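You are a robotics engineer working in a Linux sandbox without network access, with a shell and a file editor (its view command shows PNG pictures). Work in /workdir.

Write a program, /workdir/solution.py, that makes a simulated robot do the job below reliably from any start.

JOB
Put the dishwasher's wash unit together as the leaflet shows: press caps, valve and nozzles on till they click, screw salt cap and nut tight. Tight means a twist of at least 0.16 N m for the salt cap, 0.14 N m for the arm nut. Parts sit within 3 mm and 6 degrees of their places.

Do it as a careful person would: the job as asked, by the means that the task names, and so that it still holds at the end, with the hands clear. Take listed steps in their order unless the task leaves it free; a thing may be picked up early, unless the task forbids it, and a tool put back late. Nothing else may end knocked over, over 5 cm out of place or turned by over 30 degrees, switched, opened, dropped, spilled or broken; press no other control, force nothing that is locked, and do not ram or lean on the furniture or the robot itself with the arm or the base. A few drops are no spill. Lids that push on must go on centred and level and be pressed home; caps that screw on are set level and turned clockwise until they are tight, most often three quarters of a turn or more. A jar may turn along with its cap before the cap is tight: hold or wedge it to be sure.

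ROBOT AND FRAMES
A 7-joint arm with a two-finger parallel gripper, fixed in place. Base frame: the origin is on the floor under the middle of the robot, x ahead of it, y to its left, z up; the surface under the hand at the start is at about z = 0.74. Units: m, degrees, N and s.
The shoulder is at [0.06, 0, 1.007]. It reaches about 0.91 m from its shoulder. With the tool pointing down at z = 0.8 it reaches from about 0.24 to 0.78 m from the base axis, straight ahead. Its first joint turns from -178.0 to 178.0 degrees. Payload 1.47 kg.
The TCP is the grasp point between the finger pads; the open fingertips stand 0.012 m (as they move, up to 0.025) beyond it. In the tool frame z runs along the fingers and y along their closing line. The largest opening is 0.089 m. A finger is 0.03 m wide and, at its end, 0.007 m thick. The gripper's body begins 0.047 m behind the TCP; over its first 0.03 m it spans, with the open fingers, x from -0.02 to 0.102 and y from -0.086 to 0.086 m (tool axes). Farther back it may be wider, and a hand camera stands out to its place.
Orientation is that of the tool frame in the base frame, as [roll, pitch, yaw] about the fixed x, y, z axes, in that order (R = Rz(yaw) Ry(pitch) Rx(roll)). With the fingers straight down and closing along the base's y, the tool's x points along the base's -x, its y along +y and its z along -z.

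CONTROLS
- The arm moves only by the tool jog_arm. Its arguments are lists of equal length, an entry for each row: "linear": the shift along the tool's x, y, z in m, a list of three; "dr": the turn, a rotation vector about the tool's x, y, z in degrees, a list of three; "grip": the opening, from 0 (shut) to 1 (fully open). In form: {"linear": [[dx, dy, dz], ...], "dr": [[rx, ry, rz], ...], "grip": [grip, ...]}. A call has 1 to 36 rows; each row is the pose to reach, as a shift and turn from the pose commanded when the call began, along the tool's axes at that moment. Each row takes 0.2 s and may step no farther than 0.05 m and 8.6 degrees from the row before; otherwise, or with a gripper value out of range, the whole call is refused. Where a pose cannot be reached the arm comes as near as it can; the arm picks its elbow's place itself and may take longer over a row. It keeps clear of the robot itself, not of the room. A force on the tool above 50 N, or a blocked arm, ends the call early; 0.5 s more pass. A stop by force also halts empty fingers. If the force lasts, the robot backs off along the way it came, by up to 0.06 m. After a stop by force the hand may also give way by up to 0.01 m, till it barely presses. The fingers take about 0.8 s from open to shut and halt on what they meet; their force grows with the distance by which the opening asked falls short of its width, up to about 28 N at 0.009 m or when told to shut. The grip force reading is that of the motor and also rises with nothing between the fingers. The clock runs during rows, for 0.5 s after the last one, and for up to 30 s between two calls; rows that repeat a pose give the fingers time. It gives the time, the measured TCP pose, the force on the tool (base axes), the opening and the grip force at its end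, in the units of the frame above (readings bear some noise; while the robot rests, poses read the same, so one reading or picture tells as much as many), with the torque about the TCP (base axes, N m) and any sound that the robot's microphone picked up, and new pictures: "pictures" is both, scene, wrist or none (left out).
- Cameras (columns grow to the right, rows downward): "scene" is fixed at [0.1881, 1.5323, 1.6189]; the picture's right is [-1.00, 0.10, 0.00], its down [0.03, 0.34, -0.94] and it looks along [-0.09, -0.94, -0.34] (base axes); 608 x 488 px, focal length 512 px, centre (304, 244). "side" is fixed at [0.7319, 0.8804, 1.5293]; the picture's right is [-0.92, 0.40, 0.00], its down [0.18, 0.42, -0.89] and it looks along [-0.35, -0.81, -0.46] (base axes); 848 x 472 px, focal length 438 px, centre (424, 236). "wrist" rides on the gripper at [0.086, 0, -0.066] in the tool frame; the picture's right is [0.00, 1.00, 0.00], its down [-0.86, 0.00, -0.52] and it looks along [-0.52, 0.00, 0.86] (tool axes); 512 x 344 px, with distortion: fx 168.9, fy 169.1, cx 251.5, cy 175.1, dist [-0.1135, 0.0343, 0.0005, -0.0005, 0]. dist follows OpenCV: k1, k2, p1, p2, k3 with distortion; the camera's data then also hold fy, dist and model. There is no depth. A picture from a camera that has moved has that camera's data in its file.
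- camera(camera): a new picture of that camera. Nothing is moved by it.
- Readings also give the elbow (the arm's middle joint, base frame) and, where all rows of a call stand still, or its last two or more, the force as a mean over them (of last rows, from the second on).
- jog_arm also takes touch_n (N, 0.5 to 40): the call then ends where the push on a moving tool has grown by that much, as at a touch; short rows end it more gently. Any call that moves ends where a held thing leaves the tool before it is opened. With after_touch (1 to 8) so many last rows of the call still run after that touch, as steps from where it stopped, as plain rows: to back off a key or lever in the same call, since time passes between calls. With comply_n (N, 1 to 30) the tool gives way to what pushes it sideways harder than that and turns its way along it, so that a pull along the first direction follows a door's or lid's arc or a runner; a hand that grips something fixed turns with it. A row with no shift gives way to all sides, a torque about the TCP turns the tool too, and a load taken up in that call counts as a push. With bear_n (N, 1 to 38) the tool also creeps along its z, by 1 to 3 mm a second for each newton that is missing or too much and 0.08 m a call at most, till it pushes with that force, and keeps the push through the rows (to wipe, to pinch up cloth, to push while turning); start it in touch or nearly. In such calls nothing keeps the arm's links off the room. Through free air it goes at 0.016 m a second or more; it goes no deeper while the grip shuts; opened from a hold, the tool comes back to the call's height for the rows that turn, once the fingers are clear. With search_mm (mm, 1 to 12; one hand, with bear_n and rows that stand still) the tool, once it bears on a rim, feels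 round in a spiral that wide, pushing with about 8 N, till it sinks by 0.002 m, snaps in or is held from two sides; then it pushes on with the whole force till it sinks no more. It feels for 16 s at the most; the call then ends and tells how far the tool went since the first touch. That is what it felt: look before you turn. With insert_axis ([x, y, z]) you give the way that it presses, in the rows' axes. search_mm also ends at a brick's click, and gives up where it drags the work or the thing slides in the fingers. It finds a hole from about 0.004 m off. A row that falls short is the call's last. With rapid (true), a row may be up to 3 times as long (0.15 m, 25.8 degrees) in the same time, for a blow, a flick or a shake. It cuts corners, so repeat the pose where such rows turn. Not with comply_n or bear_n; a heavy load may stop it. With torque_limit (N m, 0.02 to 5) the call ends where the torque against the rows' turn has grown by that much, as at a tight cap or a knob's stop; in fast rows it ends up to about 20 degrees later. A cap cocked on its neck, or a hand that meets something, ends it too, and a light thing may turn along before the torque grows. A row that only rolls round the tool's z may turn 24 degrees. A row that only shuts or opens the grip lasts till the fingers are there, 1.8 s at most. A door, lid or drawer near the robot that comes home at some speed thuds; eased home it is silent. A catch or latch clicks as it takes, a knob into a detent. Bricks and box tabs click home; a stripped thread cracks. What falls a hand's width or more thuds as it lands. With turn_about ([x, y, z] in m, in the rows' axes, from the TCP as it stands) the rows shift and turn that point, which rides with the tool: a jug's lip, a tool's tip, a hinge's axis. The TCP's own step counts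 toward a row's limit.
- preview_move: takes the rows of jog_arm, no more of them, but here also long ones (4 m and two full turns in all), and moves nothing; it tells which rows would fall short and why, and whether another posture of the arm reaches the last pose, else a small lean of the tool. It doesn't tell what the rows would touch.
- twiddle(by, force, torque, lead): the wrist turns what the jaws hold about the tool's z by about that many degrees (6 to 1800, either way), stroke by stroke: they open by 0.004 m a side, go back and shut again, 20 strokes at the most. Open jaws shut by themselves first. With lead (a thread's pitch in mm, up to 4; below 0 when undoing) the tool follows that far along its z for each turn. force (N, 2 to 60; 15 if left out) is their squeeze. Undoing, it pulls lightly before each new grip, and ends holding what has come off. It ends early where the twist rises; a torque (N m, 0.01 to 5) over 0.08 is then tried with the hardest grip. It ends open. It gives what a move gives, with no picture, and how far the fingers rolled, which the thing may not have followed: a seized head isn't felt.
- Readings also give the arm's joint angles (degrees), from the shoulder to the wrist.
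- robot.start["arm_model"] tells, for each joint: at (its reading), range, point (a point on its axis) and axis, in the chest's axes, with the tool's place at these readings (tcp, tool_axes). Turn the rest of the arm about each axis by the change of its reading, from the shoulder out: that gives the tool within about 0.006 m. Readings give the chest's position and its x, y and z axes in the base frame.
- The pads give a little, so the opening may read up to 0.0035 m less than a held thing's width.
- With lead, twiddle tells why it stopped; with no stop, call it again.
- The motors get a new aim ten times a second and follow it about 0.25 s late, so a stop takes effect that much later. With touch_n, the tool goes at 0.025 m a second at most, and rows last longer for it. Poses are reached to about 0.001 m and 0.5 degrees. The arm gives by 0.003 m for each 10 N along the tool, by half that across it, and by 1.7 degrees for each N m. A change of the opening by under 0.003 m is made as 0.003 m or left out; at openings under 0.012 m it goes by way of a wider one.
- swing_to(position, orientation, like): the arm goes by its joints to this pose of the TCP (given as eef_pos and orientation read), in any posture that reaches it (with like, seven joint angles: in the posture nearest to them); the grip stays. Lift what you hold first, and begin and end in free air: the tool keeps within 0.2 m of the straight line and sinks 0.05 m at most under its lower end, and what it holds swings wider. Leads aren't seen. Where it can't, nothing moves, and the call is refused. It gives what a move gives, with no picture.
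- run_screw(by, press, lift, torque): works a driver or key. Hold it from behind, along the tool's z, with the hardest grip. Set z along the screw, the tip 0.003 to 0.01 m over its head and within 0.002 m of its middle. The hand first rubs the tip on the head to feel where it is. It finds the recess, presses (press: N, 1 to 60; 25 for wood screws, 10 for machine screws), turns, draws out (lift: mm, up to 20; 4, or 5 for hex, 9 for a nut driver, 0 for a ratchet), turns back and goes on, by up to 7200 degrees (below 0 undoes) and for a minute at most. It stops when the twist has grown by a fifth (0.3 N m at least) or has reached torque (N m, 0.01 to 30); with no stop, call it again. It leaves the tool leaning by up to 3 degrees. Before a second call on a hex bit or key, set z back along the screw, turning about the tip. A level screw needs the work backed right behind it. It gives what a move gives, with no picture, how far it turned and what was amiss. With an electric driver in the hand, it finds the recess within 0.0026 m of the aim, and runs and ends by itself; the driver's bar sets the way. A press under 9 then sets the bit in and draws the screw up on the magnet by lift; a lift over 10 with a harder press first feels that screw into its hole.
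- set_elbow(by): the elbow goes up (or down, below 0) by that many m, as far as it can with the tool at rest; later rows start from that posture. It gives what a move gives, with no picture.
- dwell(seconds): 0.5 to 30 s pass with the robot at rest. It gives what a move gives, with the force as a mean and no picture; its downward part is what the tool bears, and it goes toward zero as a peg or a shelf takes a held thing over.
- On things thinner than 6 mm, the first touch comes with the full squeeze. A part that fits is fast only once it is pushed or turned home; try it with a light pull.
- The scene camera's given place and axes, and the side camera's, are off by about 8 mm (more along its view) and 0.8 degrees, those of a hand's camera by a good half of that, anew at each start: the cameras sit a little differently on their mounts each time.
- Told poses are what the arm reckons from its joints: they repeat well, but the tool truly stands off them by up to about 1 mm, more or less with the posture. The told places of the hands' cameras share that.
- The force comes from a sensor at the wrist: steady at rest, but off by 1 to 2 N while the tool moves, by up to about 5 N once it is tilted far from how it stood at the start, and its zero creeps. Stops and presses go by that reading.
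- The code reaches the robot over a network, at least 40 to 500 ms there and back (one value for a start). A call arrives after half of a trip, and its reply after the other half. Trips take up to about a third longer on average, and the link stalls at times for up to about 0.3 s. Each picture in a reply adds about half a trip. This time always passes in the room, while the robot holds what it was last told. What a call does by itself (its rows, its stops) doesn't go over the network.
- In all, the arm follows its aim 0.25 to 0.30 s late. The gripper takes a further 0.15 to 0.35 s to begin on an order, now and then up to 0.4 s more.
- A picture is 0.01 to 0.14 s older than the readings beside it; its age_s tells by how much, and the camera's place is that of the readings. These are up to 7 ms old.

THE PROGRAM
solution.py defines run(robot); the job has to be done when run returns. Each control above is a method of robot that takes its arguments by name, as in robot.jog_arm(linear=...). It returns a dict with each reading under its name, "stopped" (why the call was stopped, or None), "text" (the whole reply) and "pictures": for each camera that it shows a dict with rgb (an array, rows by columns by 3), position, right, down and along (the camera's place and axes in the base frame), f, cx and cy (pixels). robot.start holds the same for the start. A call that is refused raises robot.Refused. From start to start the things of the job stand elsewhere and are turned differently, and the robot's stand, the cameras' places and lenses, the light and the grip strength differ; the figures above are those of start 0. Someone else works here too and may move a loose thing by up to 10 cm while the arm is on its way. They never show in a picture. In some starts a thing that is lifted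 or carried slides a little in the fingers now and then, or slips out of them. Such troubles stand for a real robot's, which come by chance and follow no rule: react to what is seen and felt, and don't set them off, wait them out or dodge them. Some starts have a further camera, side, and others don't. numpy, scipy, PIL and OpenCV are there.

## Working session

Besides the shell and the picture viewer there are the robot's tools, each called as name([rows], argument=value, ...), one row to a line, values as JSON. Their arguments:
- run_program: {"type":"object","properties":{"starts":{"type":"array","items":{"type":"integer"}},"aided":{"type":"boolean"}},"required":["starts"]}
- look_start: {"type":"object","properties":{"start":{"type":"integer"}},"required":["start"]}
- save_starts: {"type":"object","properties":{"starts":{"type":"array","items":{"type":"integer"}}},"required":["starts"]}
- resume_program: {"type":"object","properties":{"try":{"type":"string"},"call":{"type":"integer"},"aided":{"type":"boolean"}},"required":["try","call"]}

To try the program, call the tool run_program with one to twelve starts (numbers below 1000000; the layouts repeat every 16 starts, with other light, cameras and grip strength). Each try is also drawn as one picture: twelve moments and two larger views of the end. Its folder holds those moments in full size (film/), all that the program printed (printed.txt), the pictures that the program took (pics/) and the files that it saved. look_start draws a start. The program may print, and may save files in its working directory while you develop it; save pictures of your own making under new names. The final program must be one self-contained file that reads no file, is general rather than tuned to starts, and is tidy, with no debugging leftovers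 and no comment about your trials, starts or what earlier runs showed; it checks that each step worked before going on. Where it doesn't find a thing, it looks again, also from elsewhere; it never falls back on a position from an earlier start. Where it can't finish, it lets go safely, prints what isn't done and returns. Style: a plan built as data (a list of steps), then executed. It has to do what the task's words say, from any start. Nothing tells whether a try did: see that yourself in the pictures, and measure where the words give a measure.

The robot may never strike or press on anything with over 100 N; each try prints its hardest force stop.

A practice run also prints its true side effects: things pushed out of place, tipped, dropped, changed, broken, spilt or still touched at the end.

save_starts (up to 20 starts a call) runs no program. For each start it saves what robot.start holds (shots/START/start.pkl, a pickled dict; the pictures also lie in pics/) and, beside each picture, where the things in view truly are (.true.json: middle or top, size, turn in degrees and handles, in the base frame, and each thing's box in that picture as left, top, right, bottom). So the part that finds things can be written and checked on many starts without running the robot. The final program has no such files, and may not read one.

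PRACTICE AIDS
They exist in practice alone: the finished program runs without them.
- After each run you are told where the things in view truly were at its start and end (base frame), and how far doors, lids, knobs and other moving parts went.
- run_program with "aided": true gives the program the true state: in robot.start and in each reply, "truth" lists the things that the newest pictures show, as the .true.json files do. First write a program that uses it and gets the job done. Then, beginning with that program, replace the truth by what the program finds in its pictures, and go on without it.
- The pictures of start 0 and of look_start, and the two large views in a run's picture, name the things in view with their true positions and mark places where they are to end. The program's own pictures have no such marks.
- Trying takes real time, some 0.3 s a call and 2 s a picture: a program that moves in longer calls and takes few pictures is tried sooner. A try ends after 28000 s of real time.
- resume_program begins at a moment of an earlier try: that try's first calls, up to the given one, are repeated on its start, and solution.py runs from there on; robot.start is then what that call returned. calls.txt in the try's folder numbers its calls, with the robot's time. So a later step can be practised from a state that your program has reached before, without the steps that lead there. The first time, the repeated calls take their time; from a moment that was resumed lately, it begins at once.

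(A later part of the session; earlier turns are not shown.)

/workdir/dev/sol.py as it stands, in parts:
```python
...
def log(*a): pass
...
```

```bash
cd /workdir; for s in 7 10; do echo "=== $s"; grep -E "TRIAL|  Y |TROUBLE|heard" runs/010_start$s/log.txt | grep -v " Y lift.*[0-9] $" | sed -e 's/  */ /g' | cut -c1-130 | head -110; done
```

```text
=== 7
 TRIAL 0 -109 off [0. 0.]
 Y above e [-0.01 -0.15] d -2.9 F [0. 0.] 0.0 yaw -0.47 lean 0.8 m 0.79 seen -0.22 pitch -1.6
 Y step e [-0.39 12.92] d 0.0 F [-0.06 -0.1 ] 0.0 yaw -7.82 lean 0.8 m 0.8 seen 0.07 pitch -1.2
 Y step e [-0.62 13. ] d 1.1 F [-0.09 -0.05] 0.0 yaw -7.8 lean 0.9 m 0.84 seen -0.32 pitch -1.3
 Y step e [-0.6 12.95] d 1.9 F [-0.06 -0.08] 0.1 yaw -7.74 lean 0.7 m 0.88 seen -0.12 pitch -1.2
 Y step e [-0. 12.49] d 2.9 F [-0.15 -0.06] 0.1 yaw -7.73 lean 0.9 m 0.81 seen -0.04 pitch -1.2
 Y step e [-0.49 12.53] d 4.6 F [0.02 0.03] 0.1 yaw -7.75 lean 0.8 m 0.88 seen -0.21 pitch -0.9
 Y step e [-0.31 12.94] d 5.6 F [0.09 0.12] 0.2 yaw -7.79 lean 0.4 m 0.81 seen -0.0 pitch -0.9
 Y step e [-0.37 12.53] d 6.5 F [0.1 0.08] 0.2 yaw -7.76 lean 0.2 m 0.85 seen 0.2 pitch -1.0
 Y step e [-0.65 12.21] d 8.1 F [0.17 0.09] 0.7 yaw -7.76 lean 0.3 m 0.81 seen -0.27 pitch -1.0
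 Y step e [-0.64 12.24] d 8.6 F [-0.01 0.09] 1.7 yaw -7.75 lean 0.4 m 0.84 seen -0.32 pitch -1.2
 Y push5 e [-0.77 12.7 ] d 8.8 F [ 1.4 -0.21] 3.1 
 Y push8 e [-0.5 12.39] d 9.6 F [ 0.76 -0.21] 5.3 yaw -7.67 lean 0.2 m 0.74 seen 0.0 pitch -0.8
 Y push12 e [-0.67 12.55] d 11.0 F [2.24 0.32] 9.8 yaw -7.47 lean 0.4 m 0.68 seen -0.27 pitch -1.0
 Y eased e [-0.81 12.22] d 9.6 F [-0.85 0.32] 4.0 
 Y lift e [-0.56 13.27] d -0.9 F [ 0.04 -0.02] 0.0 yaw -7.76 lean 1.0 m 0.84 seen -0.13 pitch -2.0
 TRIAL 1 109 off [-1.05 -0.59]
 Y above e [-1.99 -0.89] d -2.9 F [0. 0.] 0.0 yaw -7.61 lean 0.2 m 0.75 seen -0.68 pitch -0.6
 Y step e [-1.86 2.11] d -0.1 F [-0.12 0.1 ] -0.0 yaw -9.31 lean 0.5 m 0.64 seen -0.42 pitch -0.3
 Y step e [-2.14 2.64] d 0.8 F [-0.1 0.12] -0.2 yaw -9.58 lean 0.8 m 0.68 seen -0.59 pitch -0.4
 Y step e [-1.85 2.6 ] d 1.7 F [-0.24 0.02] 0.2 yaw -9.61 lean 0.5 m 0.72 seen -0.32 pitch -0.2
 Y step e [-1.96 3.13] d 2.5 F [ 0.23 -0.08] 1.4 yaw -9.61 lean 0.2 m 0.73 seen -0.19 pitch -0.2
 Y step e [-1.91 2.67] d 3.2 F [ 0.77 -0.09] 3.3 yaw -9.59 lean 0.3 m 0.74 seen -0.3 pitch -0.1
 Y push5 e [-1.79 2.58] d 3.3 F [-0.91 0.12] 3.3 
 Y push8 e [-1.8 3.13] d 4.2 F [0.11 0.02] 5.9 yaw -9.62 lean 0.1 m 0.73 seen -0.27 pitch -0.1
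 Y push12 e [-2.01 3.08] d 4.9 F [-0.91 0.35] 10.1 yaw -9.71 lean 0.0 m 0.66 seen -0.37 pitch -0.5
 Y eased e [-2.14 3.36] d 3.3 F [0.32 0.14] 2.6 
 Y lift e [-1.77 2.11] d -8.5 F [0. 0.15] -0.6 yaw -8.91 lean 0.5 m 0.77 seen -0.49 pitch -0.3
 TRIAL 2 -77 off [0. 0.]
 Y above e [1.52 0.72] d -3.1 F [0. 0.] 0.0 yaw -9.3 lean 0.2 m 0.77 seen -0.19 pitch 0.1
 Y step e [1.49 0.75] d -1.0 F [0.16 0.07] 0.0 yaw -9.46 lean 0.1 m 0.81 seen -0.07 pitch 0.0
 Y step e [1.4 0.77] d 0.1 F [ 0.06 -0.05] 0.0 yaw -9.5 lean 0.2 m 0.76 seen -0.33 pitch 0.2
 Y step e [1.25 0.52] d 1.7 F [-0.08 -0.08] 0.3 yaw -9.44 lean 0.1 m 0.67 seen -0.35 pitch 0.4
 Y step e [1.03 0.85] d 2.6 F [-0.23 -0.1 ] 0.7 yaw -9.48 lean 0.3 m 0.66 seen -0.37 pitch 0.4
 Y step e [0.97 1.2 ] d 4.3 F [-0.83 -0.05] 0.6 yaw -9.51 lean 0.3 m 0.71 seen -0.1 pitch -0.4
 Y step e [0.4 0.6] d 5.0 F [-0.51 -0.08] -0.0 yaw -9.36 lean 0.3 m 0.71 seen -0.51 pitch 0.3
 Y step e [0.66 0.99] d 7.0 F [-0.13 -0.06] 0.1 yaw -9.67 lean 0.3 m 0.73 seen -0.26 pitch -0.1
 Y step e [0.35 0.76] d 7.9 F [ 0.03 -0.12] 0.1 yaw -9.52 lean 0.3 m 0.75 seen -0.54 pitch 0.2
 Y step e [0.52 0.61] d 8.4 F [ 0.04 -0.16] 0.9 yaw -9.58 lean 0.0 m 0.69 seen -0.34 pitch 0.5
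 Y push5 e [0.25 0.47] d 9.0 F [-0.7 0.06] 3.2 
 Y push8 e [0.77 1.32] d 9.3 F [-0.07 0.02] 5.1 yaw -10.35 lean 0.3 m 0.74 seen -0.22 pitch 0.6
 Y stir1.5 e [0.78 1.37] d 9.5 F [-0.02 0.14] 5.3 yaw -10.19 lean 0.3 m 0.69 seen -0.33 pitch -0.6
 Y stir2.5 e [1.24 1.42] d 9.8 F [-0.18 0.28] 5.1 yaw -10.11 lean 0.5 m 0.75 seen -0.24 pitch -1.3
 Y push8 e [1.03 1.62] d 9.8 F [ 1.88 -0.03] 5.7 
 Y push12 e [1.02 1.4 ] d 10.3 F [ 1.89 -0.02] 10.0 yaw -9.87 lean 0.3 m 0.72 seen -0.29 pitch -2.1
 Y eased e [1.09 1.23] d 9.5 F [-0.57 0.32] 3.4 
 Y lift e [1.81 0.8 ] d -1.4 F [0.22 0.06] -0.2 yaw -9.66 lean 0.1 m 0.79 seen -0.11 pitch -2.9
 TRIAL 3 45 off [-1.19 0.18]
 Y above e [-1.77 0.56] d -3.6 F [0. 0.] 0.0 yaw -9.44 lean 0.7 m 0.76 seen -0.57 pitch -2.7
 Y step e [-2.02 0.57] d -0.3 F [ 0.04 -0.32] 0.1 yaw -9.4 lean 0.6 m 0.74 seen -0.98 pitch -2.5
 Y step e [-1.51 0.28] d 0.6 F [ 0. -0.18] 0.1 yaw -9.42 lean 0.8 m 0.75 seen -0.67 pitch -2.0
 Y step e [-1.53 -0.36] d 1.4 F [ 0.07 -0.23] 0.5 yaw -8.73 lean 0.7 m 0.72 seen -0.65 pitch -2.2
 Y step e [-1.71 -0. ] d 2.5 F [ 0.03 -0.05] 0.2 yaw -8.53 lean 0.5 m 0.69 seen -0.59 pitch -2.2
 Y step e [-1.81 -0.36] d 4.1 F [ 0.01 -0.08] 0.0 yaw -8.52 lean 0.3 m 0.75 seen -0.61 pitch -2.0
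 Y step e [-1.63 -0.39] d 5.0 F [ 0.09 -0.09] 0.1 yaw -8.3 lean 0.8 m 0.66 seen -0.39 pitch -2.7
 Y step e [-1.42 -0.43] d 6.1 F [ 0.23 -0.06] 0.1 yaw -8.28 lean 1.1 m 0.76 seen -0.46 pitch -2.2
 Y step e [-1.93 -0.29] d 6.9 F [ 0.22 -0.16] 0.1 yaw -8.37 lean 1.0 m 0.74 seen -0.56 pitch -2.4
 Y step e [-1.59 -0.76] d 7.7 F [ 1.03 -0.27] 2.2 yaw -8.12 lean 1.5 m 0.67 seen -0.55 pitch -2.5
 Y push5 e [-1.42 -0.79] d 7.9 F [-0.37 0.08] 3.1 
 Y push8 e [-1.44 -0.52] d 8.2 F [-0.07 -0.17] 6.9 yaw -8.23 lean 1.8 m 0.52 seen -0.41 pitch -2.4
 Y stir1.5 e [-1.11 -0.83] d 8.1 F [0.35 0.27] 4.7 yaw -8.33 lean 1.6 m 0.73 seen -0.32 pitch -2.5
 Y stir2.5 e [-1.31 -0.85] d 8.4 F [0.02 0.09] 4.7 yaw -8.48 lean 1.7 m 0.5 seen -0.43 pitch -2.3
 Y push8 e [-1.32 -0.71] d 8.5 F [ 1.69 -0.43] 7.8 
 Y push12 e [-1.12 -0.7 ] d 8.8 F [ 0.01 -0.11] 11.0 yaw -8.41 lean 1.6 m 0.49 seen -0.79 pitch -2.5
 Y eased e [-0.94 -0.96] d 8.0 F [0. 0.01] 1.6 
 Y lift e [-1.06 -0.37] d -4.5 F [ 0.06 -0.09] -0.1 yaw -8.93 lean 0.0 m 0.67 seen -0.66 pitch -3.0
 TRIAL 4 109 off [0. 0.]
 Y above e [-0.57 -0.5 ] d -2.5 F [0. 0.] 0.0 yaw -8.63 lean 0.4 m 0.68 seen -0.59 pitch -3.1
 Y step e [-0.58 -8.6 ] d -0.2 F [0.06 0.13] -0.0 yaw -4.09 lean 0.8 m 0.78 seen -0.66 pitch -2.4
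 Y step e [-0.52 -8.59] d 0.5 F [-0.03 0.07] -0.1 yaw -4.21 lean 0.6 m 0.83 seen -0.38 pitch -3.0
 Y step e [-0.67 -8.66] d 1.6 F [-0.14 0.11] -0.1 yaw -4.13 lean 0.0 m 0.77 seen -0.6 pitch -2.5
 Y step e [-0.68 -8.45] d 2.7 F [0.32 0.15] 1.2 yaw -4.13 lean 0.1 m 0.8 seen -0.31 pitch -2.6
 Y step e [-0.75 -8.53] d 3.2 F [0.25 0.12] 2.0 yaw -4.07 lean 0.3 m 0.75 seen -0.21 pitch -3.5
 Y push5 e [-0.7 -8.34] d 3.9 F [-0.14 0.15] 4.3 
 Y push8 e [-0.8 -8.5] d 4.4 F [0.87 0.41] 6.2 yaw -4.32 lean 0.2 m 0.71 seen -0.28 pitch -2.8
 Y push12 e [-0.84 -8.44] d 5.3 F [-0.2 0.55] 10.1 yaw -4.3 lean 0.1 m 0.74 seen -0.44 pitch -2.7
 Y eased e [-0.93 -8.08] d 3.7 F [0.43 0.28] 2.9 
 Y lift e [-0.46 -8.66] d -8.1 F [0.1 0.21] -0.3 yaw -4.28 lean 1.0 m 0.8 seen -0.53 pitch -3.4
 TRIAL 5 -109 off [0.65 1.01]
 Y above e [0.3 0.99] d -2.3 F [0. 0.] 0.0 yaw -4.38 lean 0.6 m 0.85 seen -0.43 pitch -2.7
 Y step e [1.03 0.88] d -0.3 F [ 0.32 -0.12] 0.4 yaw -4.23 lean 0.4 m 0.84 seen -0.06 pitch -3.0
 Y step e [1. 0.77] d 1.4 F [ 0.41 -0.06] 0.7 yaw -4.28 lean 0.2 m 0.81 seen -0.27 pitch -3.1
 Y step e [0.96 0.92] d 1.8 F [ 0.2 -0.05] 1.2 yaw -4.27 lean 0.1 m 0.82 seen -0.08 pitch -2.8
 Y step e [1.29 1.11] d 3.0 F [0.01 0.01] 2.0 yaw -4.32 lean 0.0 m 0.81 seen -0.17 pitch -3.0
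 Y push5 e [1.11 1.56] d 3.6 F [ 1.76 -0.35] 2.7 
 Y push8 e [0.83 0.87] d 4.6 F [1.29 0.01] 4.9 yaw -4.37 lean 0.4 m 0.69 seen -0.24 pitch -2.7
 Y push12 e [1.02 1.13] d 6.1 F [ 3.03 -0.52] 9.4 yaw -3.85 lean 0.2 m 0.71 seen 0.14 pitch -3.2
 Y eased e [0.85 0.66] d 5.0 F [ 0.11 -0.17] 3.7 
 Y lift e [0.86 7.11] d -5.8 F [-0.12 -0.33] 0.1 yaw -7.57 lean 0.5 m 0.79 seen -0.28 pitch -5.3
 TRIAL 6 77 off [0. 0.]
 Y above e [-0.39 -0.31] d -3.1 F [0. 0.] 0.0 yaw -6.52 lean 0.7 m 0.6 seen -0.37 pitch -4.7
 Y step e [-0.21 0.18] d -0.6 F [ 0.1 -0.15] 0.0 yaw -7.02 lean 0.1 m 0.61 seen -0.6 pitch -4.3
 Y step e [-0.19 -0.21] d 0.6 F [-0.01 -0.19] -0.1 yaw -6.61 lean 0.5 m 0.66 seen -0.62 pitch -5.1
 Y step e [0.13 1.26] d 1.5 F [ 0.14 -0.12] -0.0 yaw -7.93 lean 0.1 m 0.57 seen -0.47 pitch -5.1
 Y step e [-0.49 -0.67] d 2.5 F [ 0.13 -0.14] 0.2 yaw -6.3 lean 0.7 m 0.64 seen -0.79 pitch -4.7
 Y step e [-0.21 -0.8 ] d 4.4 F [-0.2 -0.29] 0.0 yaw -6.06 lean 0.4 m 0.61 seen -0.79 pitch -4.6
 Y step e [-0.5 -1.1] d 5.1 F [-0.28 -0.25] 0.0 yaw -6.13 lean 0.5 m 0.66 seen -0.92 pitch -4.1
 Y step e [-0.34 -0.48] d 6.0 F [-0.36 -0.27] -0.0 yaw -6.23 lean 0.4 m 0.68 seen -0.78 pitch -4.2
 Y step e [ 0.38 -0.03] d 8.1 F [-0.22 -0.25] 0.2 yaw -6.55 lean 0.9 m 0.6 seen -0.53 pitch -4.2
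 Y step e [0.39 0.14] d 8.6 F [ 0.12 -0.13] 1.4 yaw -6.6 lean 0.6 m 0.51 seen -0.5 pitch -4.8
 Y push5 e [ 0.21 -0.39] d 8.9 F [-0.93 -0.1 ] 2.8 
 Y push8 e [ 0.43 -0.4 ] d 9.6 F [ 0.28 -0.39] 5.8 yaw -6.46 lean 0.1 m 0.53 seen -0.63 pitch -5.1
 Y stir1.5 e [0.65 0.33] d 9.7 F [ 0.34 -0.02] 5.3 yaw -7.37 lean 0.1 m 0.4 seen -0.73 pitch -5.0
 Y stir2.5 e [0.21 0.26] d 10.0 F [-0.82 -0.11] 4.7 yaw -7.8 lean 0.4 m 0.54 seen -0.55 pitch -2.6
 Y push8 e [0.29 0.33] d 10.1 F [-1.2 -0.07] 5.7 
 Y push12 e [0.33 0.58] d 11.0 F [0.51 0.1 ] 11.6 LOST seen -0.71 pitch -2.9
 Y eased e [0.44 0.92] d 9.4 F [-0.06 -0.17] 2.6 
 Y lift e [-0.13 -1.39] d -2.3 F [-0.15 -0.09] -0.1 yaw -6.2 lean 0.3 m 0.65 seen -0.79 pitch -2.9
 TRIAL 7 -45 off [-1.2 -0.01]
 Y above e [-1.28 0.23] d -3.2 F [0. 0.] 0.0 yaw -7.1 lean 1.3 m 0.83 seen -0.18 pitch -3.5
=== 10
 TRIAL 0 -109 off [0. 0.]
 Y above e [-0.36 -0.64] d -3.2 F [0. 0.] 0.0 yaw 0.15 lean 0.5 m 0.85 seen -0.78 pitch -1.0
 Y step e [-1.78 15.98] d -1.1 F [-0.16 0.01] -0.0 yaw -8.45 lean 0.7 m 0.81 seen -1.03 pitch -0.4
 Y step e [-1.9 16.2] d -0.3 F [ 0.06 -0.11] 0.2 yaw -8.57 lean 0.6 m 0.81 seen -0.83 pitch -0.5
 Y step e [-1.73 15.99] d 1.7 F [ 0.05 -0.2 ] 0.1 yaw -8.41 lean 0.6 m 0.82 seen -0.54 pitch -0.9
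 Y step e [-1.85 16.49] d 2.7 F [-0.03 -0.11] 0.0 yaw -8.54 lean 0.8 m 0.77 seen -0.47 pitch -0.7
 Y step e [-2.03 16.39] d 3.8 F [-0.08 -0.12] 0.1 yaw -8.69 lean 0.9 m 0.81 seen -0.74 pitch -1.0
 Y step e [-1.82 16.68] d 4.5 F [-0.02 -0.17] 0.2 yaw -8.86 lean 0.7 m 0.77 seen -0.39 pitch -0.9
 Y step e [-1.95 17.48] d 5.8 F [ 0.02 -0.15] 0.2 yaw -9.1 lean 0.5 m 0.77 seen -0.13 pitch -0.7
 Y step e [-2.32 18.55] d 7.8 F [-0.34 -0.19] 0.1 yaw -9.79 lean 0.4 m 0.85 seen -0.77 pitch -0.6
 Y step e [-2.23 18.74] d 8.9 F [ 0.02 -0.02] 0.0 yaw -9.79 lean 0.3 m 0.84 seen -0.71 pitch -0.6
 Y push5 e [-1.39 18.83] d 10.4 F [-0.23 0. ] 2.3 
 Y push8 e [-1.12 19.05] d 11.7 F [-0.09 -0.41] 6.0 yaw -9.55 lean 0.1 m 0.72 seen -0.91 pitch -0.6
 Y push12 e [-1.01 19.07] d 12.8 F [-1.33 -0.5 ] 10.8 yaw -9.92 lean 0.1 m 0.67 seen -0.66 pitch -0.9
 Y eased e [-0.98 19.47] d 10.6 F [-0.21 0.01] 1.8 
 Y lift e [-1.25 19.33] d -1.8 F [-0.19 -0.07] 0.0 yaw -10.36 lean 0.9 m 0.64 seen -0.91 pitch -0.8
 TRIAL 1 109 off [-1.18 0.23]
 Y above e [-1.24 0.53] d -3.0 F [0. 0.] 0.0 yaw -10.18 lean 0.0 m 0.86 seen -1.17 pitch -0.8
 Y step e [-2.62 16.53] d -1.0 F [0.14 0.19] 0.1 yaw -18.97 lean 0.0 m 0.87 seen -1.08 pitch -1.0
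 Y step e [-2.2 16.57] d 0.3 F [ 0.08 -0.15] 0.1 yaw -18.95 lean 0.2 m 0.82 seen -1.06 pitch -1.2
 Y step e [-2.36 16.55] d 2.0 F [0.26 0.03] 0.4 yaw -18.91 lean 0.0 m 0.89 seen -1.39 pitch -1.0
 Y step e [-2.08 16.65] d 2.6 F [ 0.21 -0.34] 0.2 yaw -18.99 lean 0.1 m 0.89 seen -0.78 pitch -1.0
 Y step e [-2.42 16.08] d 4.1 F [0.17 0.1 ] 0.2 yaw -18.66 lean 0.5 m 0.77 seen -1.15 pitch -0.7
 Y step e [-2.37 16.7 ] d 5.1 F [ 0.22 -0.06] 0.4 yaw -18.87 lean 0.1 m 0.85 seen -0.89 pitch -0.7
 Y step e [-2.46 16.4 ] d 6.1 F [ 0.08 -0.06] 0.2 yaw -18.59 lean 0.3 m 0.83 seen -1.11 pitch -0.8
 Y step e [-2.26 15.94] d 7.7 F [ 0.05 -0.41] 0.8 yaw -18.41 lean 0.4 m 0.75 seen -1.05 pitch -0.7
 Y step e [-2.2 15.81] d 8.2 F [ 0.37 -0.05] 1.6 yaw -18.42 lean 0.4 m 0.75 seen -1.2 pitch -0.7
 Y push5 e [-2.28 15.19] d 8.7 F [1.52 0.26] 3.3 
 Y push8 e [-1.96 14.62] d 9.6 F [1.19 0.37] 5.2 yaw -18.45 lean 0.0 m 0.62 seen -1.06 pitch -0.9
 Y push12 e [-2.04 14.95] d 11.1 F [ 1.7 -0.24] 10.5 yaw -18.42 lean 0.3 m 0.61 seen -1.22 pitch -0.8
 Y eased e [-1.85 15.12] d 9.4 F [-0.33 -0.28] 2.4 
 Y lift e [-2.14 17.19] d -2.3 F [ 0.25 -0.24] -0.0 yaw -19.54 lean 0.2 m 0.8 seen -0.99 pitch -0.9
 TRIAL 2 -77 off [0. 0.]
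 Y above e [-1.09 -0.45] d -3.3 F [0. 0.] 0.0 yaw -19.36 lean 0.5 m 0.85 seen -0.57 pitch -1.2
 Y step e [-0.86 -0.23] d -1.2 F [-0.34 -0.13] -0.4 yaw -19.34 lean 0.5 m 0.82 seen -0.77 pitch -0.7
 Y step e [-1.36 -0.88] d 0.7 F [-0.42 -0.05] -0.1 yaw -18.33 lean 0.2 m 0.67 seen -1.02 pitch -1.1
 Y step e [-0.4 -0.22] d 1.5 F [-0.27 -0.42] -0.1 yaw -19.22 lean 0.4 m 0.76 seen -0.38 pitch -0.8
 Y step e [-0.67 -0.55] d 2.7 F [-0.33 -0.18] -0.1 yaw -19.22 lean 0.1 m 0.77 seen -0.76 pitch -1.0
 Y step e [-1.12 -0.86] d 3.3 F [-0.01 -0.04] 0.4 yaw -18.66 lean 0.3 m 0.56 seen -0.67 pitch -1.0
 Y step e [-0.24 -1.31] d 5.0 F [-0.66 0.11] -0.3 yaw -18.21 lean 0.4 m 0.69 seen -0.43 pitch -0.9
 Y step e [-0.29 -0.38] d 6.0 F [-0.61 0.12] 0.0 yaw -19.24 lean 0.3 m 0.8 seen -0.43 pitch -1.1
 Y step e [-0.77 -1.27] d 7.9 F [-0.69 0.06] -0.0 yaw -18.15 lean 0.1 m 0.67 seen -0.71 pitch -0.9
 Y step e [-0.65 -1.15] d 8.5 F [-0.39 0.05] 0.7 yaw -18.15 lean 0.1 m 0.62 seen -0.57 pitch -0.9
 Y push5 e [ 0.15 -0.49] d 9.4 F [-0.59 -0.26] 3.3 
 Y push8 e [ 0.32 -1.1 ] d 9.9 F [ 0.38 -0.19] 7.1 yaw -17.68 lean 1.0 m 0.73 seen -0.66 pitch -1.3
 Y stir1.5 e [-0.12 -1.22] d 9.6 F [-1.06 0.01] 4.2 yaw -17.78 lean 1.0 m 0.69 seen -0.84 pitch -1.1
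 Y stir2.5 e [ 0.29 -0.14] d 9.7 F [ 0. -0.4] 3.9 yaw -19.06 lean 0.1 m 0.76 seen -0.79 pitch -1.8
 Y push8 e [ 0.25 -0.09] d 10.2 F [ 0.7 -0.32] 7.0 
 Y push12 e [ 0.69 -0.63] d 10.9 F [1.07 0.04] 12.3 yaw -19.0 lean 0.4 m 0.69 seen -0.72 pitch -3.2
 Y eased e [ 0.68 -0.14] d 9.4 F [-0.31 -0.05] 1.7 
 Y lift e [ 0.52 -0.52] d -2.7 F [-0.74 -0.26] -0.4 yaw -19.13 lean 0.6 m 0.84 seen -0.68 pitch -3.2
 TRIAL 3 45 off [-1.13 -0.41]
 Y above e [-2.46 -0.36] d -2.9 F [0. 0.] 0.0 yaw -18.96 lean 0.0 m 0.59 seen -1.45 pitch -3.0
 Y step e [-0.94 -0.3 ] d -0.4 F [0.1 0.13] 0.3 yaw -19.01 lean 0.3 m 0.58 seen -1.29 pitch -2.9
 Y step e [-0.84 -0.45] d 0.6 F [0.2 0.07] 0.6 yaw -19.08 lean 0.4 m 0.59 seen -1.42 pitch -2.1
 Y step e [-0.99 0.16] d 2.2 F [0.04 0.34] 0.9 yaw -19.46 lean 1.3 m 0.72 seen -1.25 pitch -1.9
 Y step e [-0.99 0.33] d 3.3 F [0.23 0.13] 0.6 yaw -20.31 lean 0.7 m 0.58 seen -1.14 pitch -2.7
 Y step e [-0.95 0.3 ] d 4.4 F [ 0.23 -0.04] 0.1 yaw -19.88 lean 0.9 m 0.6 seen -1.2 pitch -2.6
 Y step e [-1.17 0.07] d 5.3 F [-0.21 -0.1 ] 0.3 yaw -19.86 lean 1.0 m 0.67 seen -1.27 pitch -2.3
 Y step e [-2.13 0.3 ] d 7.1 F [0.33 0.04] 0.6 yaw -19.84 lean 0.2 m 0.75 seen -1.55 pitch -2.7
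 Y step e [-1.83 0.08] d 7.6 F [0.6 0.1] 1.0 yaw -19.9 lean 1.1 m 0.71 seen -1.18 pitch -2.3
 Y step e [-1.6 0.16] d 8.0 F [ 0.33 -0.03] 2.6 yaw -19.78 lean 1.3 m 0.67 seen -1.18 pitch -2.6
 Y push5 e [-1.34 0.22] d 8.3 F [ 0. -0.26] 4.3 
 Y push8 e [-1.26 0.03] d 8.6 F [ 0.84 -0.5 ] 7.3 yaw -19.57 lean 1.0 m 0.61 seen -1.09 pitch -2.3
 Y stir1.5 e [-0.7 0.32] d 8.4 F [0.94 0.14] 4.2 yaw -19.77 lean 1.1 m 0.61 seen -0.99 pitch -2.7
 Y stir2.5 e [-1.53 0.12] d 8.3 F [1.2 0.52] 4.1 yaw -19.43 lean 1.3 m 0.64 seen -1.1 pitch -2.2
 Y push8 e [-1.49 -0.14] d 8.4 F [1.41 0.76] 6.7 
 Y push12 e [-1.12 0.13] d 8.8 F [1.72 0.25] 12.2 yaw -19.63 lean 0.7 m 0.6 seen -1.06 pitch -2.8
 Y eased e [-0.46 0.82] d 8.1 F [-1.51 -0.11] 1.9 
 Y lift e [-0.17 0.33] d -4.8 F [-0.13 0.11] 0.6 yaw -19.56 lean 0.4 m 0.69 seen -1.35 pitch -2.7
 TRIAL 4 109 off [0. 0.]
 Y above e [-0.25 0.43] d -2.7 F [0. 0.] 0.0 yaw -19.88 lean 0.5 m 0.9 seen -1.3 pitch -3.3
 Y step e [ -1.11 -16.29] d -0.1 F [ 0.27 -0.61] 0.0 yaw -10.88 lean 0.9 m 0.73 seen -1.23 pitch -2.8
 Y step e [ -0.94 -15.98] d 0.7 F [-0.12 -0.47] 0.1 yaw -11.04 lean 0.7 m 0.68 seen -0.96 pitch -2.7
 Y step e [ -1.32 -16.5 ] d 2.1 F [ 0.38 -0.58] 0.2 yaw -10.94 lean 0.9 m 0.79 seen -1.5 pitch -2.8
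 Y step e [ -0.79 -16.53] d 3.2 F [ 0.48 -0.32] 0.0 yaw -10.91 lean 1.1 m 0.71 seen -1.22 pitch -2.9
 Y step e [ -0.89 -16.46] d 4.4 F [ 0. -0.45] 0.3 yaw -10.94 lean 0.6 m 0.71 seen -1.2 pitch -2.9
 Y step e [ -0.91 -16.85] d 5.9 F [-0.11 -0.46] 0.3 yaw -10.62 lean 0.5 m 0.8 seen -1.04 pitch -3.0
 Y step e [ -1.52 -17.96] d 7.0 F [ 0.19 -0.6 ] 0.1 yaw -10.16 lean 0.4 m 0.81 seen -1.47 pitch -3.1
 Y step e [ -1.57 -18.34] d 7.9 F [-0.02 -0.42] 0.2 yaw -9.85 lean 0.1 m 0.73 seen -1.17 pitch -3.1
 Y step e [ -0.99 -18.55] d 9.5 F [ 0.02 -0.38] 0.5 yaw -9.92 lean 0.1 m 0.74 seen -1.14 pitch -2.8
 Y push5 e [ -2.08 -18.3 ] d 11.3 F [-0.32 -0.44] 2.4 
 Y push8 e [ -2.01 -18.62] d 12.1 F [ 1.14 -0.72] 4.8 yaw -9.98 lean 0.2 m 0.71 seen -1.57 pitch -2.8
 Y push12 e [ -1.74 -18.51] d 13.3 F [ 3.32 -0.15] 10.6 yaw -10.79 lean 0.0 m 0.69 seen -1.19 pitch -2.9
 Y eased e [ -0.63 -18. ] d 12.0 F [ 0.01 -0.51] 1.2 
 Y lift e [ -1.63 -19.39] d -0.7 F [ 0.01 -0.4 ] 0.0 yaw -10.0 lean 1.0 m 0.8 seen -1.14 pitch -3.3
 TRIAL 5 -109 off [-0.28 -1.17]
 Y above e [-0.96 -1.05] d -3.3 F [0. 0.] 0.0 yaw -10.0 lean 0.5 m 0.91 seen -0.83 pitch -3.8
 Y step e [-0.91 7.93] d -1.2 F [-0.18 0.01] 0.2 yaw -14.75 lean 0.7 m 0.75 seen -0.8 pitch -3.4
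 Y step e [-1.09 7.89] d 0.8 F [-0.34 -0.21] 0.4 yaw -14.81 lean 0.4 m 0.75 seen -0.84 pitch -3.8
 Y step e [-1.03 8.25] d 1.8 F [ 0.05 -0.1 ] 0.4 yaw -14.92 lean 0.2 m 0.77 seen -0.75 pitch -3.4
 Y step e [-1.11 8.25] d 2.7 F [ 0.21 -0.11] 1.3 yaw -15.01 lean 0.3 m 0.8 seen -0.98 pitch -3.5
 Y step e [-1.08 8.53] d 3.4 F [0.76 0.07] 2.6 yaw -15.27 lean 0.4 m 0.67 seen -0.78 pitch -3.4
 Y push5 e [-0.76 8.69] d 4.0 F [-0.05 -0.05] 3.9 
 Y push8 e [-0.36 8.61] d 4.6 F [0.61 0.04] 6.5 yaw -15.13 lean 0.4 m 0.65 seen -0.71 pitch -3.2
 Y push12 e [-0.58 8.39] d 5.9 F [1.17 0.43] 12.6 yaw -15.36 lean 0.2 m 0.68 seen -0.71 pitch -3.3
 Y eased e [-0.7 9.15] d 3.0 F [-0.3 0.01] 1.1 
 Y lift e [-0.35 7.88] d -10.3 F [-0.08 -0.12] 0.3 yaw -14.94 lean 0.5 m 0.89 seen -0.94 pitch -3.3
 TRIAL 6 77 off [0. 0.]
 Y above e [-0.97 0.45] d -3.0 F [0. 0.] 0.0 yaw -15.87 lean 0.1 m 0.71 seen -1.61 pitch -2.8
 Y step e [-0.98 0.43] d -0.8 F [0.12 0.21] 0.4 yaw -15.93 lean 0.3 m 0.78 seen -1.54 pitch -2.1
 Y step e [-0.56 0.62] d 0.9 F [0.25 0.25] 0.2 yaw -15.9 lean 0.0 m 0.75 seen -1.41 pitch -2.1
 Y step e [-0.72 1.46] d 2.1 F [0.3 0.08] 0.0 yaw -16.32 lean 0.0 m 0.69 seen -1.51 pitch -2.3
 Y step e [-0.62 1.21] d 2.9 F [ 0.11 -0.09] 0.3 yaw -16.26 lean 0.2 m 0.66 seen -1.49 pitch -2.5
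 Y step e [-0.3 1.14] d 3.9 F [ 0.16 -0.03] 0.4 yaw -16.3 lean 0.2 m 0.61 seen -1.27 pitch -2.3
 Y step e [0.58 0.31] d 4.9 F [ 0.14 -0.11] 0.4 yaw -15.41 lean 0.1 m 0.74 seen -1.04 pitch -2.4
 Y step e [-0.4 1.35] d 6.7 F [0.16 0.14] 0.4 yaw -16.4 lean 0.2 m 0.65 seen -1.52 pitch -2.5
 Y step e [-0.78 1.23] d 7.5 F [0.18 0.15] 0.5 yaw -16.42 lean 0.3 m 0.68 seen -1.48 pitch -2.5
 Y step e [-0.46 1.08] d 8.5 F [ 0.17 -0.05] 0.2 yaw -16.3 lean 0.6 m 0.68 seen -1.39 pitch -2.6
 Y push5 e [-0.45 1.1 ] d 9.6 F [1.59 0.43] 3.0 
```

```bash
cd /workdir; cat > dev/t22.py <<'E'
import re,sys
for s in (2,4,7,10,12,15):
    L=open(f'/workdir/runs/010_start{s}/log.txt').read().split('   TRIAL ')[1:]
    print('start',s,len(L))
    for T in L:
        h=T.split('\n')[0]
        if '109' not in h.split('off')[0]: continue
        out=[]
        for l in T.split('\n'):
            m=re.match(r'   Y (\S+) e \[\s*(\S+)\s+(\S+?)\s*\] d (\S+) F \[.*?\] (\S+)(.*)',l)
            if m: out.append((m[1],float(m[2]),float(m[3]),float(m[4]),float(m[5]),'yaw' in m[6]))
            elif 'heard' in l: out.append(('HEARD',0,0,0,0,1))
            elif 'TROUBLE' in l: out.append((l.strip()[:40],0,0,0,0,1))
        k=[o for o in out if o[5]]
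        steps=[o for o in k if o[0]=='step']
        show=[k[0]]+steps[:2]+steps[-1:]+[o for o in k if o[0] not in('step','above','push8')] if k else []
        print(' ',h.split('off')[0],' | '.join(f'{o[0][:7]} {o[1]:.1f},{o[2]:.1f} d{o[3]} F{o[4]:.0f}' for o in show))
E
python3 dev/t22.py; tail -20 runs/010_start12/log.txt | cut -c1-220; cat dev/noz.py
```

```text
start 2 12
  0 -109  above 1.1,-0.2 d-2.8 F0 | step 1.3,-0.3 d-0.8 F-0 | step 1.0,-0.9 d0.8 F0 | step 1.3,0.6 d3.3 F3 | push12 0.9,0.5 d6.5 F10 | lift -0.2,-6.8 d-6.5 F-0
  1 109  above 1.8,0.5 d-3.3 F0 | step 1.8,-4.2 d-1.0 F0 | step 1.6,-3.9 d0.0 F0 | step 1.7,-3.3 d3.3 F2 | push12 1.9,-3.3 d5.8 F11 | lift 1.0,-3.4 d-8.7 F-0
  4 109  above -0.6,-0.6 d-3.2 F0 | step -2.1,-20.7 d-0.2 F0 | step -1.9,-20.1 d0.7 F-0 | step -2.1,-20.0 d8.6 F0 | push12 0.1,-20.9 d18.2 F9 | lift 1.1,-21.9 d4.5 F-0
  5 -109  above 0.8,0.7 d-3.3 F0 | step 1.6,-7.3 d-0.3 F0 | step 1.1,-7.6 d0.5 F0 | step 1.4,-8.1 d3.4 F2 | push12 1.2,-7.5 d5.7 F10 | lift 1.4,-8.0 d-6.7 F-0
  8 -109  above -0.5,-1.7 d-3.3 F0 | step -0.5,7.3 d-0.2 F0 | step -0.5,7.4 d0.9 F0 | step -0.2,7.4 d4.2 F3 | push12 -0.5,7.1 d6.1 F11 | lift 0.2,7.1 d-7.0 F-0
  9 109  above 1.0,0.5 d-2.4 F0 | step 0.2,-14.4 d-0.5 F0 | step 0.0,-14.6 d0.3 F0 | step -0.5,-13.8 d8.8 F2 | push12 0.1,-13.7 d11.5 F11 | lift 0.6,-14.6 d-2.7 F0
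start 4 12
  0 -109  above 0.3,-0.7 d-2.5 F0 | step -0.1,8.2 d-0.8 F0 | step 0.2,8.1 d0.6 F0 | step 0.1,8.8 d2.8 F2 | push12 -0.0,11.4 d5.4 F11 | lift -0.2,7.8 d-8.1 F0
  1 109  above -0.2,-0.9 d-3.1 F0 | step -0.2,4.1 d0.1 F0 | step -0.1,4.7 d1.0 F0 | step -0.7,4.9 d3.4 F2 | push12 -0.3,5.0 d5.5 F11 | lift -0.3,4.5 d-8.6 F0
  4 109  above 0.0,-0.5 d-3.1 F0 | step 0.0,-0.1 d-0.1 F0 | step 0.4,-0.2 d0.5 F0 | step 0.3,-0.1 d2.7 F2 | push12 0.4,0.3 d7.2 F10 | lift -0.1,-12.9 d-7.1 F-0
  5 -109  above -1.1,0.9 d-3.3 F0 | step -0.7,-7.6 d-1.3 F0 | step -0.7,-7.6 d0.3 F0 | step -0.7,-7.2 d2.8 F2 | push12 -0.6,-6.7 d5.1 F11 | lift 0.0,-7.2 d-8.5 F0
  8 -109  above -1.3,-2.0 d-2.9 F0 | step -1.4,-1.4 d-0.5 F-0 | step -1.4,-14.1 d1.2 F-0 | step -1.1,-13.7 d8.0 F3 | push12 -0.4,-10.0 d10.0 F10 | lift -1.2,-15.0 d-3.6 F-0
  9 109  above -1.5,0.5 d-3.3 F0 | step -1.5,9.5 d0.1 F0 | step -1.6,9.8 d1.0 F0 | step -1.7,10.2 d3.6 F2 | push12 -1.7,10.2 d5.9 F11 | lift -1.6,10.8 d-8.1 F-0
start 7 12
  0 -109  above -0.0,-0.1 d-2.9 F0 | step -0.4,12.9 d0.0 F0 | step -0.6,13.0 d1.1 F0 | step -0.6,12.2 d8.6 F2 | push12 -0.7,12.6 d11.0 F10 | lift -0.6,13.3 d-0.9 F0
  1 109  above -2.0,-0.9 d-2.9 F0 | step -1.9,2.1 d-0.1 F-0 | step -2.1,2.6 d0.8 F-0 | step -1.9,2.7 d3.2 F3 | push12 -2.0,3.1 d4.9 F10 | lift -1.8,2.1 d-8.5 F-1
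  4 109  above -0.6,-0.5 d-2.5 F0 | step -0.6,-8.6 d-0.2 F-0 | step -0.5,-8.6 d0.5 F-0 | step -0.8,-8.5 d3.2 F2 | push12 -0.8,-8.4 d5.3 F10 | lift -0.5,-8.7 d-8.1 F-0
  5 -109  above 0.3,1.0 d-2.3 F0 | step 1.0,0.9 d-0.3 F0 | step 1.0,0.8 d1.4 F1 | step 1.3,1.1 d3.0 F2 | push12 1.0,1.1 d6.1 F9 | lift 0.9,7.1 d-5.8 F0
  8 -109  above -0.1,-0.4 d-2.8 F0 | step -0.1,0.9 d-1.2 F0 | step 0.0,1.0 d0.9 F0 | step 0.6,1.1 d3.4 F2 | push12 0.4,1.1 d6.5 F9 | lift 0.2,-9.1 d-5.7 F-0
  9 109  above 0.8,0.1 d-2.9 F0 | step 0.9,0.2 d-0.6 F-0 | step 1.1,0.0 d0.3 F0 | step -0.0,-0.7 d3.3 F2 | push12 -0.1,-0.6 d6.9 F10 | lift -0.8,4.4 d-7.0 F-0
start 10 12
  0 -109  above -0.4,-0.6 d-3.2 F0 | step -1.8,16.0 d-1.1 F-0 | step -1.9,16.2 d-0.3 F0 | step -2.2,18.7 d8.9 F0 | push12 -1.0,19.1 d12.8 F11 | lift -1.2,19.3 d-1.8 F0
  1 109  above -1.2,0.5 d-3.0 F0 | step -2.6,16.5 d-1.0 F0 | step -2.2,16.6 d0.3 F0 | step -2.2,15.8 d8.2 F2 | push12 -2.0,14.9 d11.1 F10 | lift -2.1,17.2 d-2.3 F-0
  4 109  above -0.2,0.4 d-2.7 F0 | step -1.1,-16.3 d-0.1 F0 | step -0.9,-16.0 d0.7 F0 | step -1.0,-18.6 d9.5 F0 | push12 -1.7,-18.5 d13.3 F11 | lift -1.6,-19.4 d-0.7 F0
  5 -109  above -1.0,-1.1 d-3.3 F0 | step -0.9,7.9 d-1.2 F0 | step -1.1,7.9 d0.8 F0 | step -1.1,8.5 d3.4 F3 | push12 -0.6,8.4 d5.9 F13 | lift -0.3,7.9 d-10.3 F0
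  8 -109  above -0.6,0.4 d-2.9 F0 | step -0.5,-9.5 d-0.8 F0 | step -0.6,-9.5 d-0.0 F0 | step -1.1,-9.4 d3.5 F2 | push12 -0.5,-9.4 d5.8 F10 | lift -0.9,-9.6 d-9.2 F-0
  9 109  above -0.3,0.6 d-4.0 F0 | step -0.3,1.0 d-1.5 F0 | step -0.4,0.6 d-0.3 F0 | step -0.0,0.2 d3.7 F3 | push12 0.1,0.4 d6.9 F10 | lift 0.8,1.9 d-6.5 F-0
start 12 0
start 15 12
  0 -109  above 0.4,0.4 d-3.3 F0 | step -0.1,0.3 d-0.6 F0 | step 0.1,0.5 d0.5 F0 | step 0.2,0.4 d3.3 F3 | push12 0.2,-0.4 d6.5 F10 | lift -0.3,4.8 d-6.0 F-0
  1 109  above 1.8,-0.1 d-3.1 F0 | step 1.1,9.0 d-1.1 F-0 | step 0.7,9.1 d-0.0 F-0 | step 0.8,8.5 d3.4 F2 | push12 1.0,8.7 d5.9 F12 | lift 0.6,9.1 d-8.8 F-0
  4 109  above 0.1,-0.6 d-3.4 F0 | step -0.1,7.2 d-0.4 F0 | step 0.1,7.0 d0.8 F-0 | step -0.4,6.3 d3.4 F2 | push12 0.1,6.5 d5.9 F12 | lift -0.7,7.3 d-9.4 F-0
  5 -109  above 0.9,-1.9 d-3.2 F0 | step 0.8,-1.5 d-0.5 F-0 | step 0.9,-4.2 d0.3 F0 | step 1.1,-4.7 d3.2 F2 | push12 1.1,-4.4 d5.2 F10 | lift 2.4,-4.3 d-8.0 F-1
  8 -109  above -0.6,1.2 d-2.8 F0 | step -4.8,-32.8 d-0.6 F-0 | step -4.9,-32.7 d0.6 F-0 | step -4.7,-32.0 d8.7 F0 | push12 -9.1,-32.1 d23.5 F6 | lift -9.9,-33.8 d9.9 F-0
  9 109  above 1.6,0.7 d-2.5 F0 | step 1.4,4.9 d-0.6 F0 | step 1.1,4.6 d0.5 F0 | step 1.1,4.6 d3.7 F2 | push12 1.4,4.0 d5.9 F11 | lift 1.2,4.8 d-9.0 F-0
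    raise mishap
  File "solution.py", line 1799, in perform
    self.recover(step)
    ~~~~~~~~~~~~^^^^^^
  File "solution.py", line 1812, in recover
    self.look_again(self.in_work.last_seen)
    ~~~~~~~~~~~~~~~^^^^^^^^^^^^^^^^^^^^^^^^
  File "solution.py", line 1191, in look_again
    bench, pictures = self.bench, self.view_around(middle, skew)
                                  ~~~~~~~~~~~~~~~~^^^^^^^^^^^^^^
  File "solution.py", line 1124, in view_around
    return [self.view_from(at_height(middle + axes @ (out, side, 0), 0.99), tilt=20)
            ~~~~~~~~~~~~~~^^^^^^^^^^^^^^^^^^^^^^^^^^^^^^^^^^^^^^^^^^^^^^^^^^^^^^^^^^
  File "solution.py", line 1115, in view_from
    self.arm.move(self.way_to(pose))
    ~~~~~~~~~~~~~^^^^^^^^^^^^^^^^^^^
  File "solution.py", line 880, in move
    raise Trouble(f"the arm did not get there ({stop or 'it fell short'})")
<run_path>.Trouble: the arm did not get there (it fell short)

import re,sys,glob
run=sys.argv[1]; pat=sys.argv[2]
num=lambda s:[float(x) for x in re.findall(r'-?\d+\.?\d*',s)]
for f in sorted(glob.glob(f'runs/{run}_start*/log.txt'),key=lambda s:int(re.search(r'start(\d+)',s)[1])):
    s=re.search(r'start(\d+)',f)[1]; head=''; row=None; arm=''; seen=[]; call=0
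    def flush():
        global row
        if row: print(row)
        row=None
    for l in open(f):
        t=l.strip()
        if t.startswith('#'):
            call=int(re.match(r'#(\d+)',t)[1])
            if row and 'heard' in t: row+=' '+t.split('heard:')[1].strip()[:5].upper()
        if l.startswith('====='): flush(); head=t
        if not re.search(pat,head): continue
        if t.startswith('in hand'): seen=[]; tilt=t.split()[-1]
        if t.startswith('seen'): seen.append(num(t)[0])
        if t.startswith('arm '): v=num(t); arm=f'y{v[3]:.0f} l{v[4]:.1f} m{v[5]:.2f}'
        if t.startswith('spot'):
            flush(); v=num(t); row=f"{s:>2} #{call} {num(head)[0]:.0f} t{tilt} {arm} sl{seen[-1]-seen[0]:+.1f} sp({v[2]:+.1f},{v[3]:+.1f})"
        if not row: 
            continue
        if t.startswith('X touch'): v=num(t); row+=f' | {v[2]:.1f}'
        if t.startswith('X push'): v=num(t); row+=f' {v[3]:.1f}/{v[6]:.0f}'
        if t.startswith('X stiff'): v=num(t); row+=f' k{v[1]:.1f}'
        if t.startswith('push '): v=num(t); row+=f' {v[3]:.1f}/{v[6]:.0f}'
        if t.startswith('top met'): row+=f' top{num(t)[2]:.1f}'
        if t.startswith('check'): row+=f' chk{num(t)[-1]:.1f}'
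        if t.startswith('TROUBLE'): row+=' !'+t[-18:]; flush()
    flush()
```

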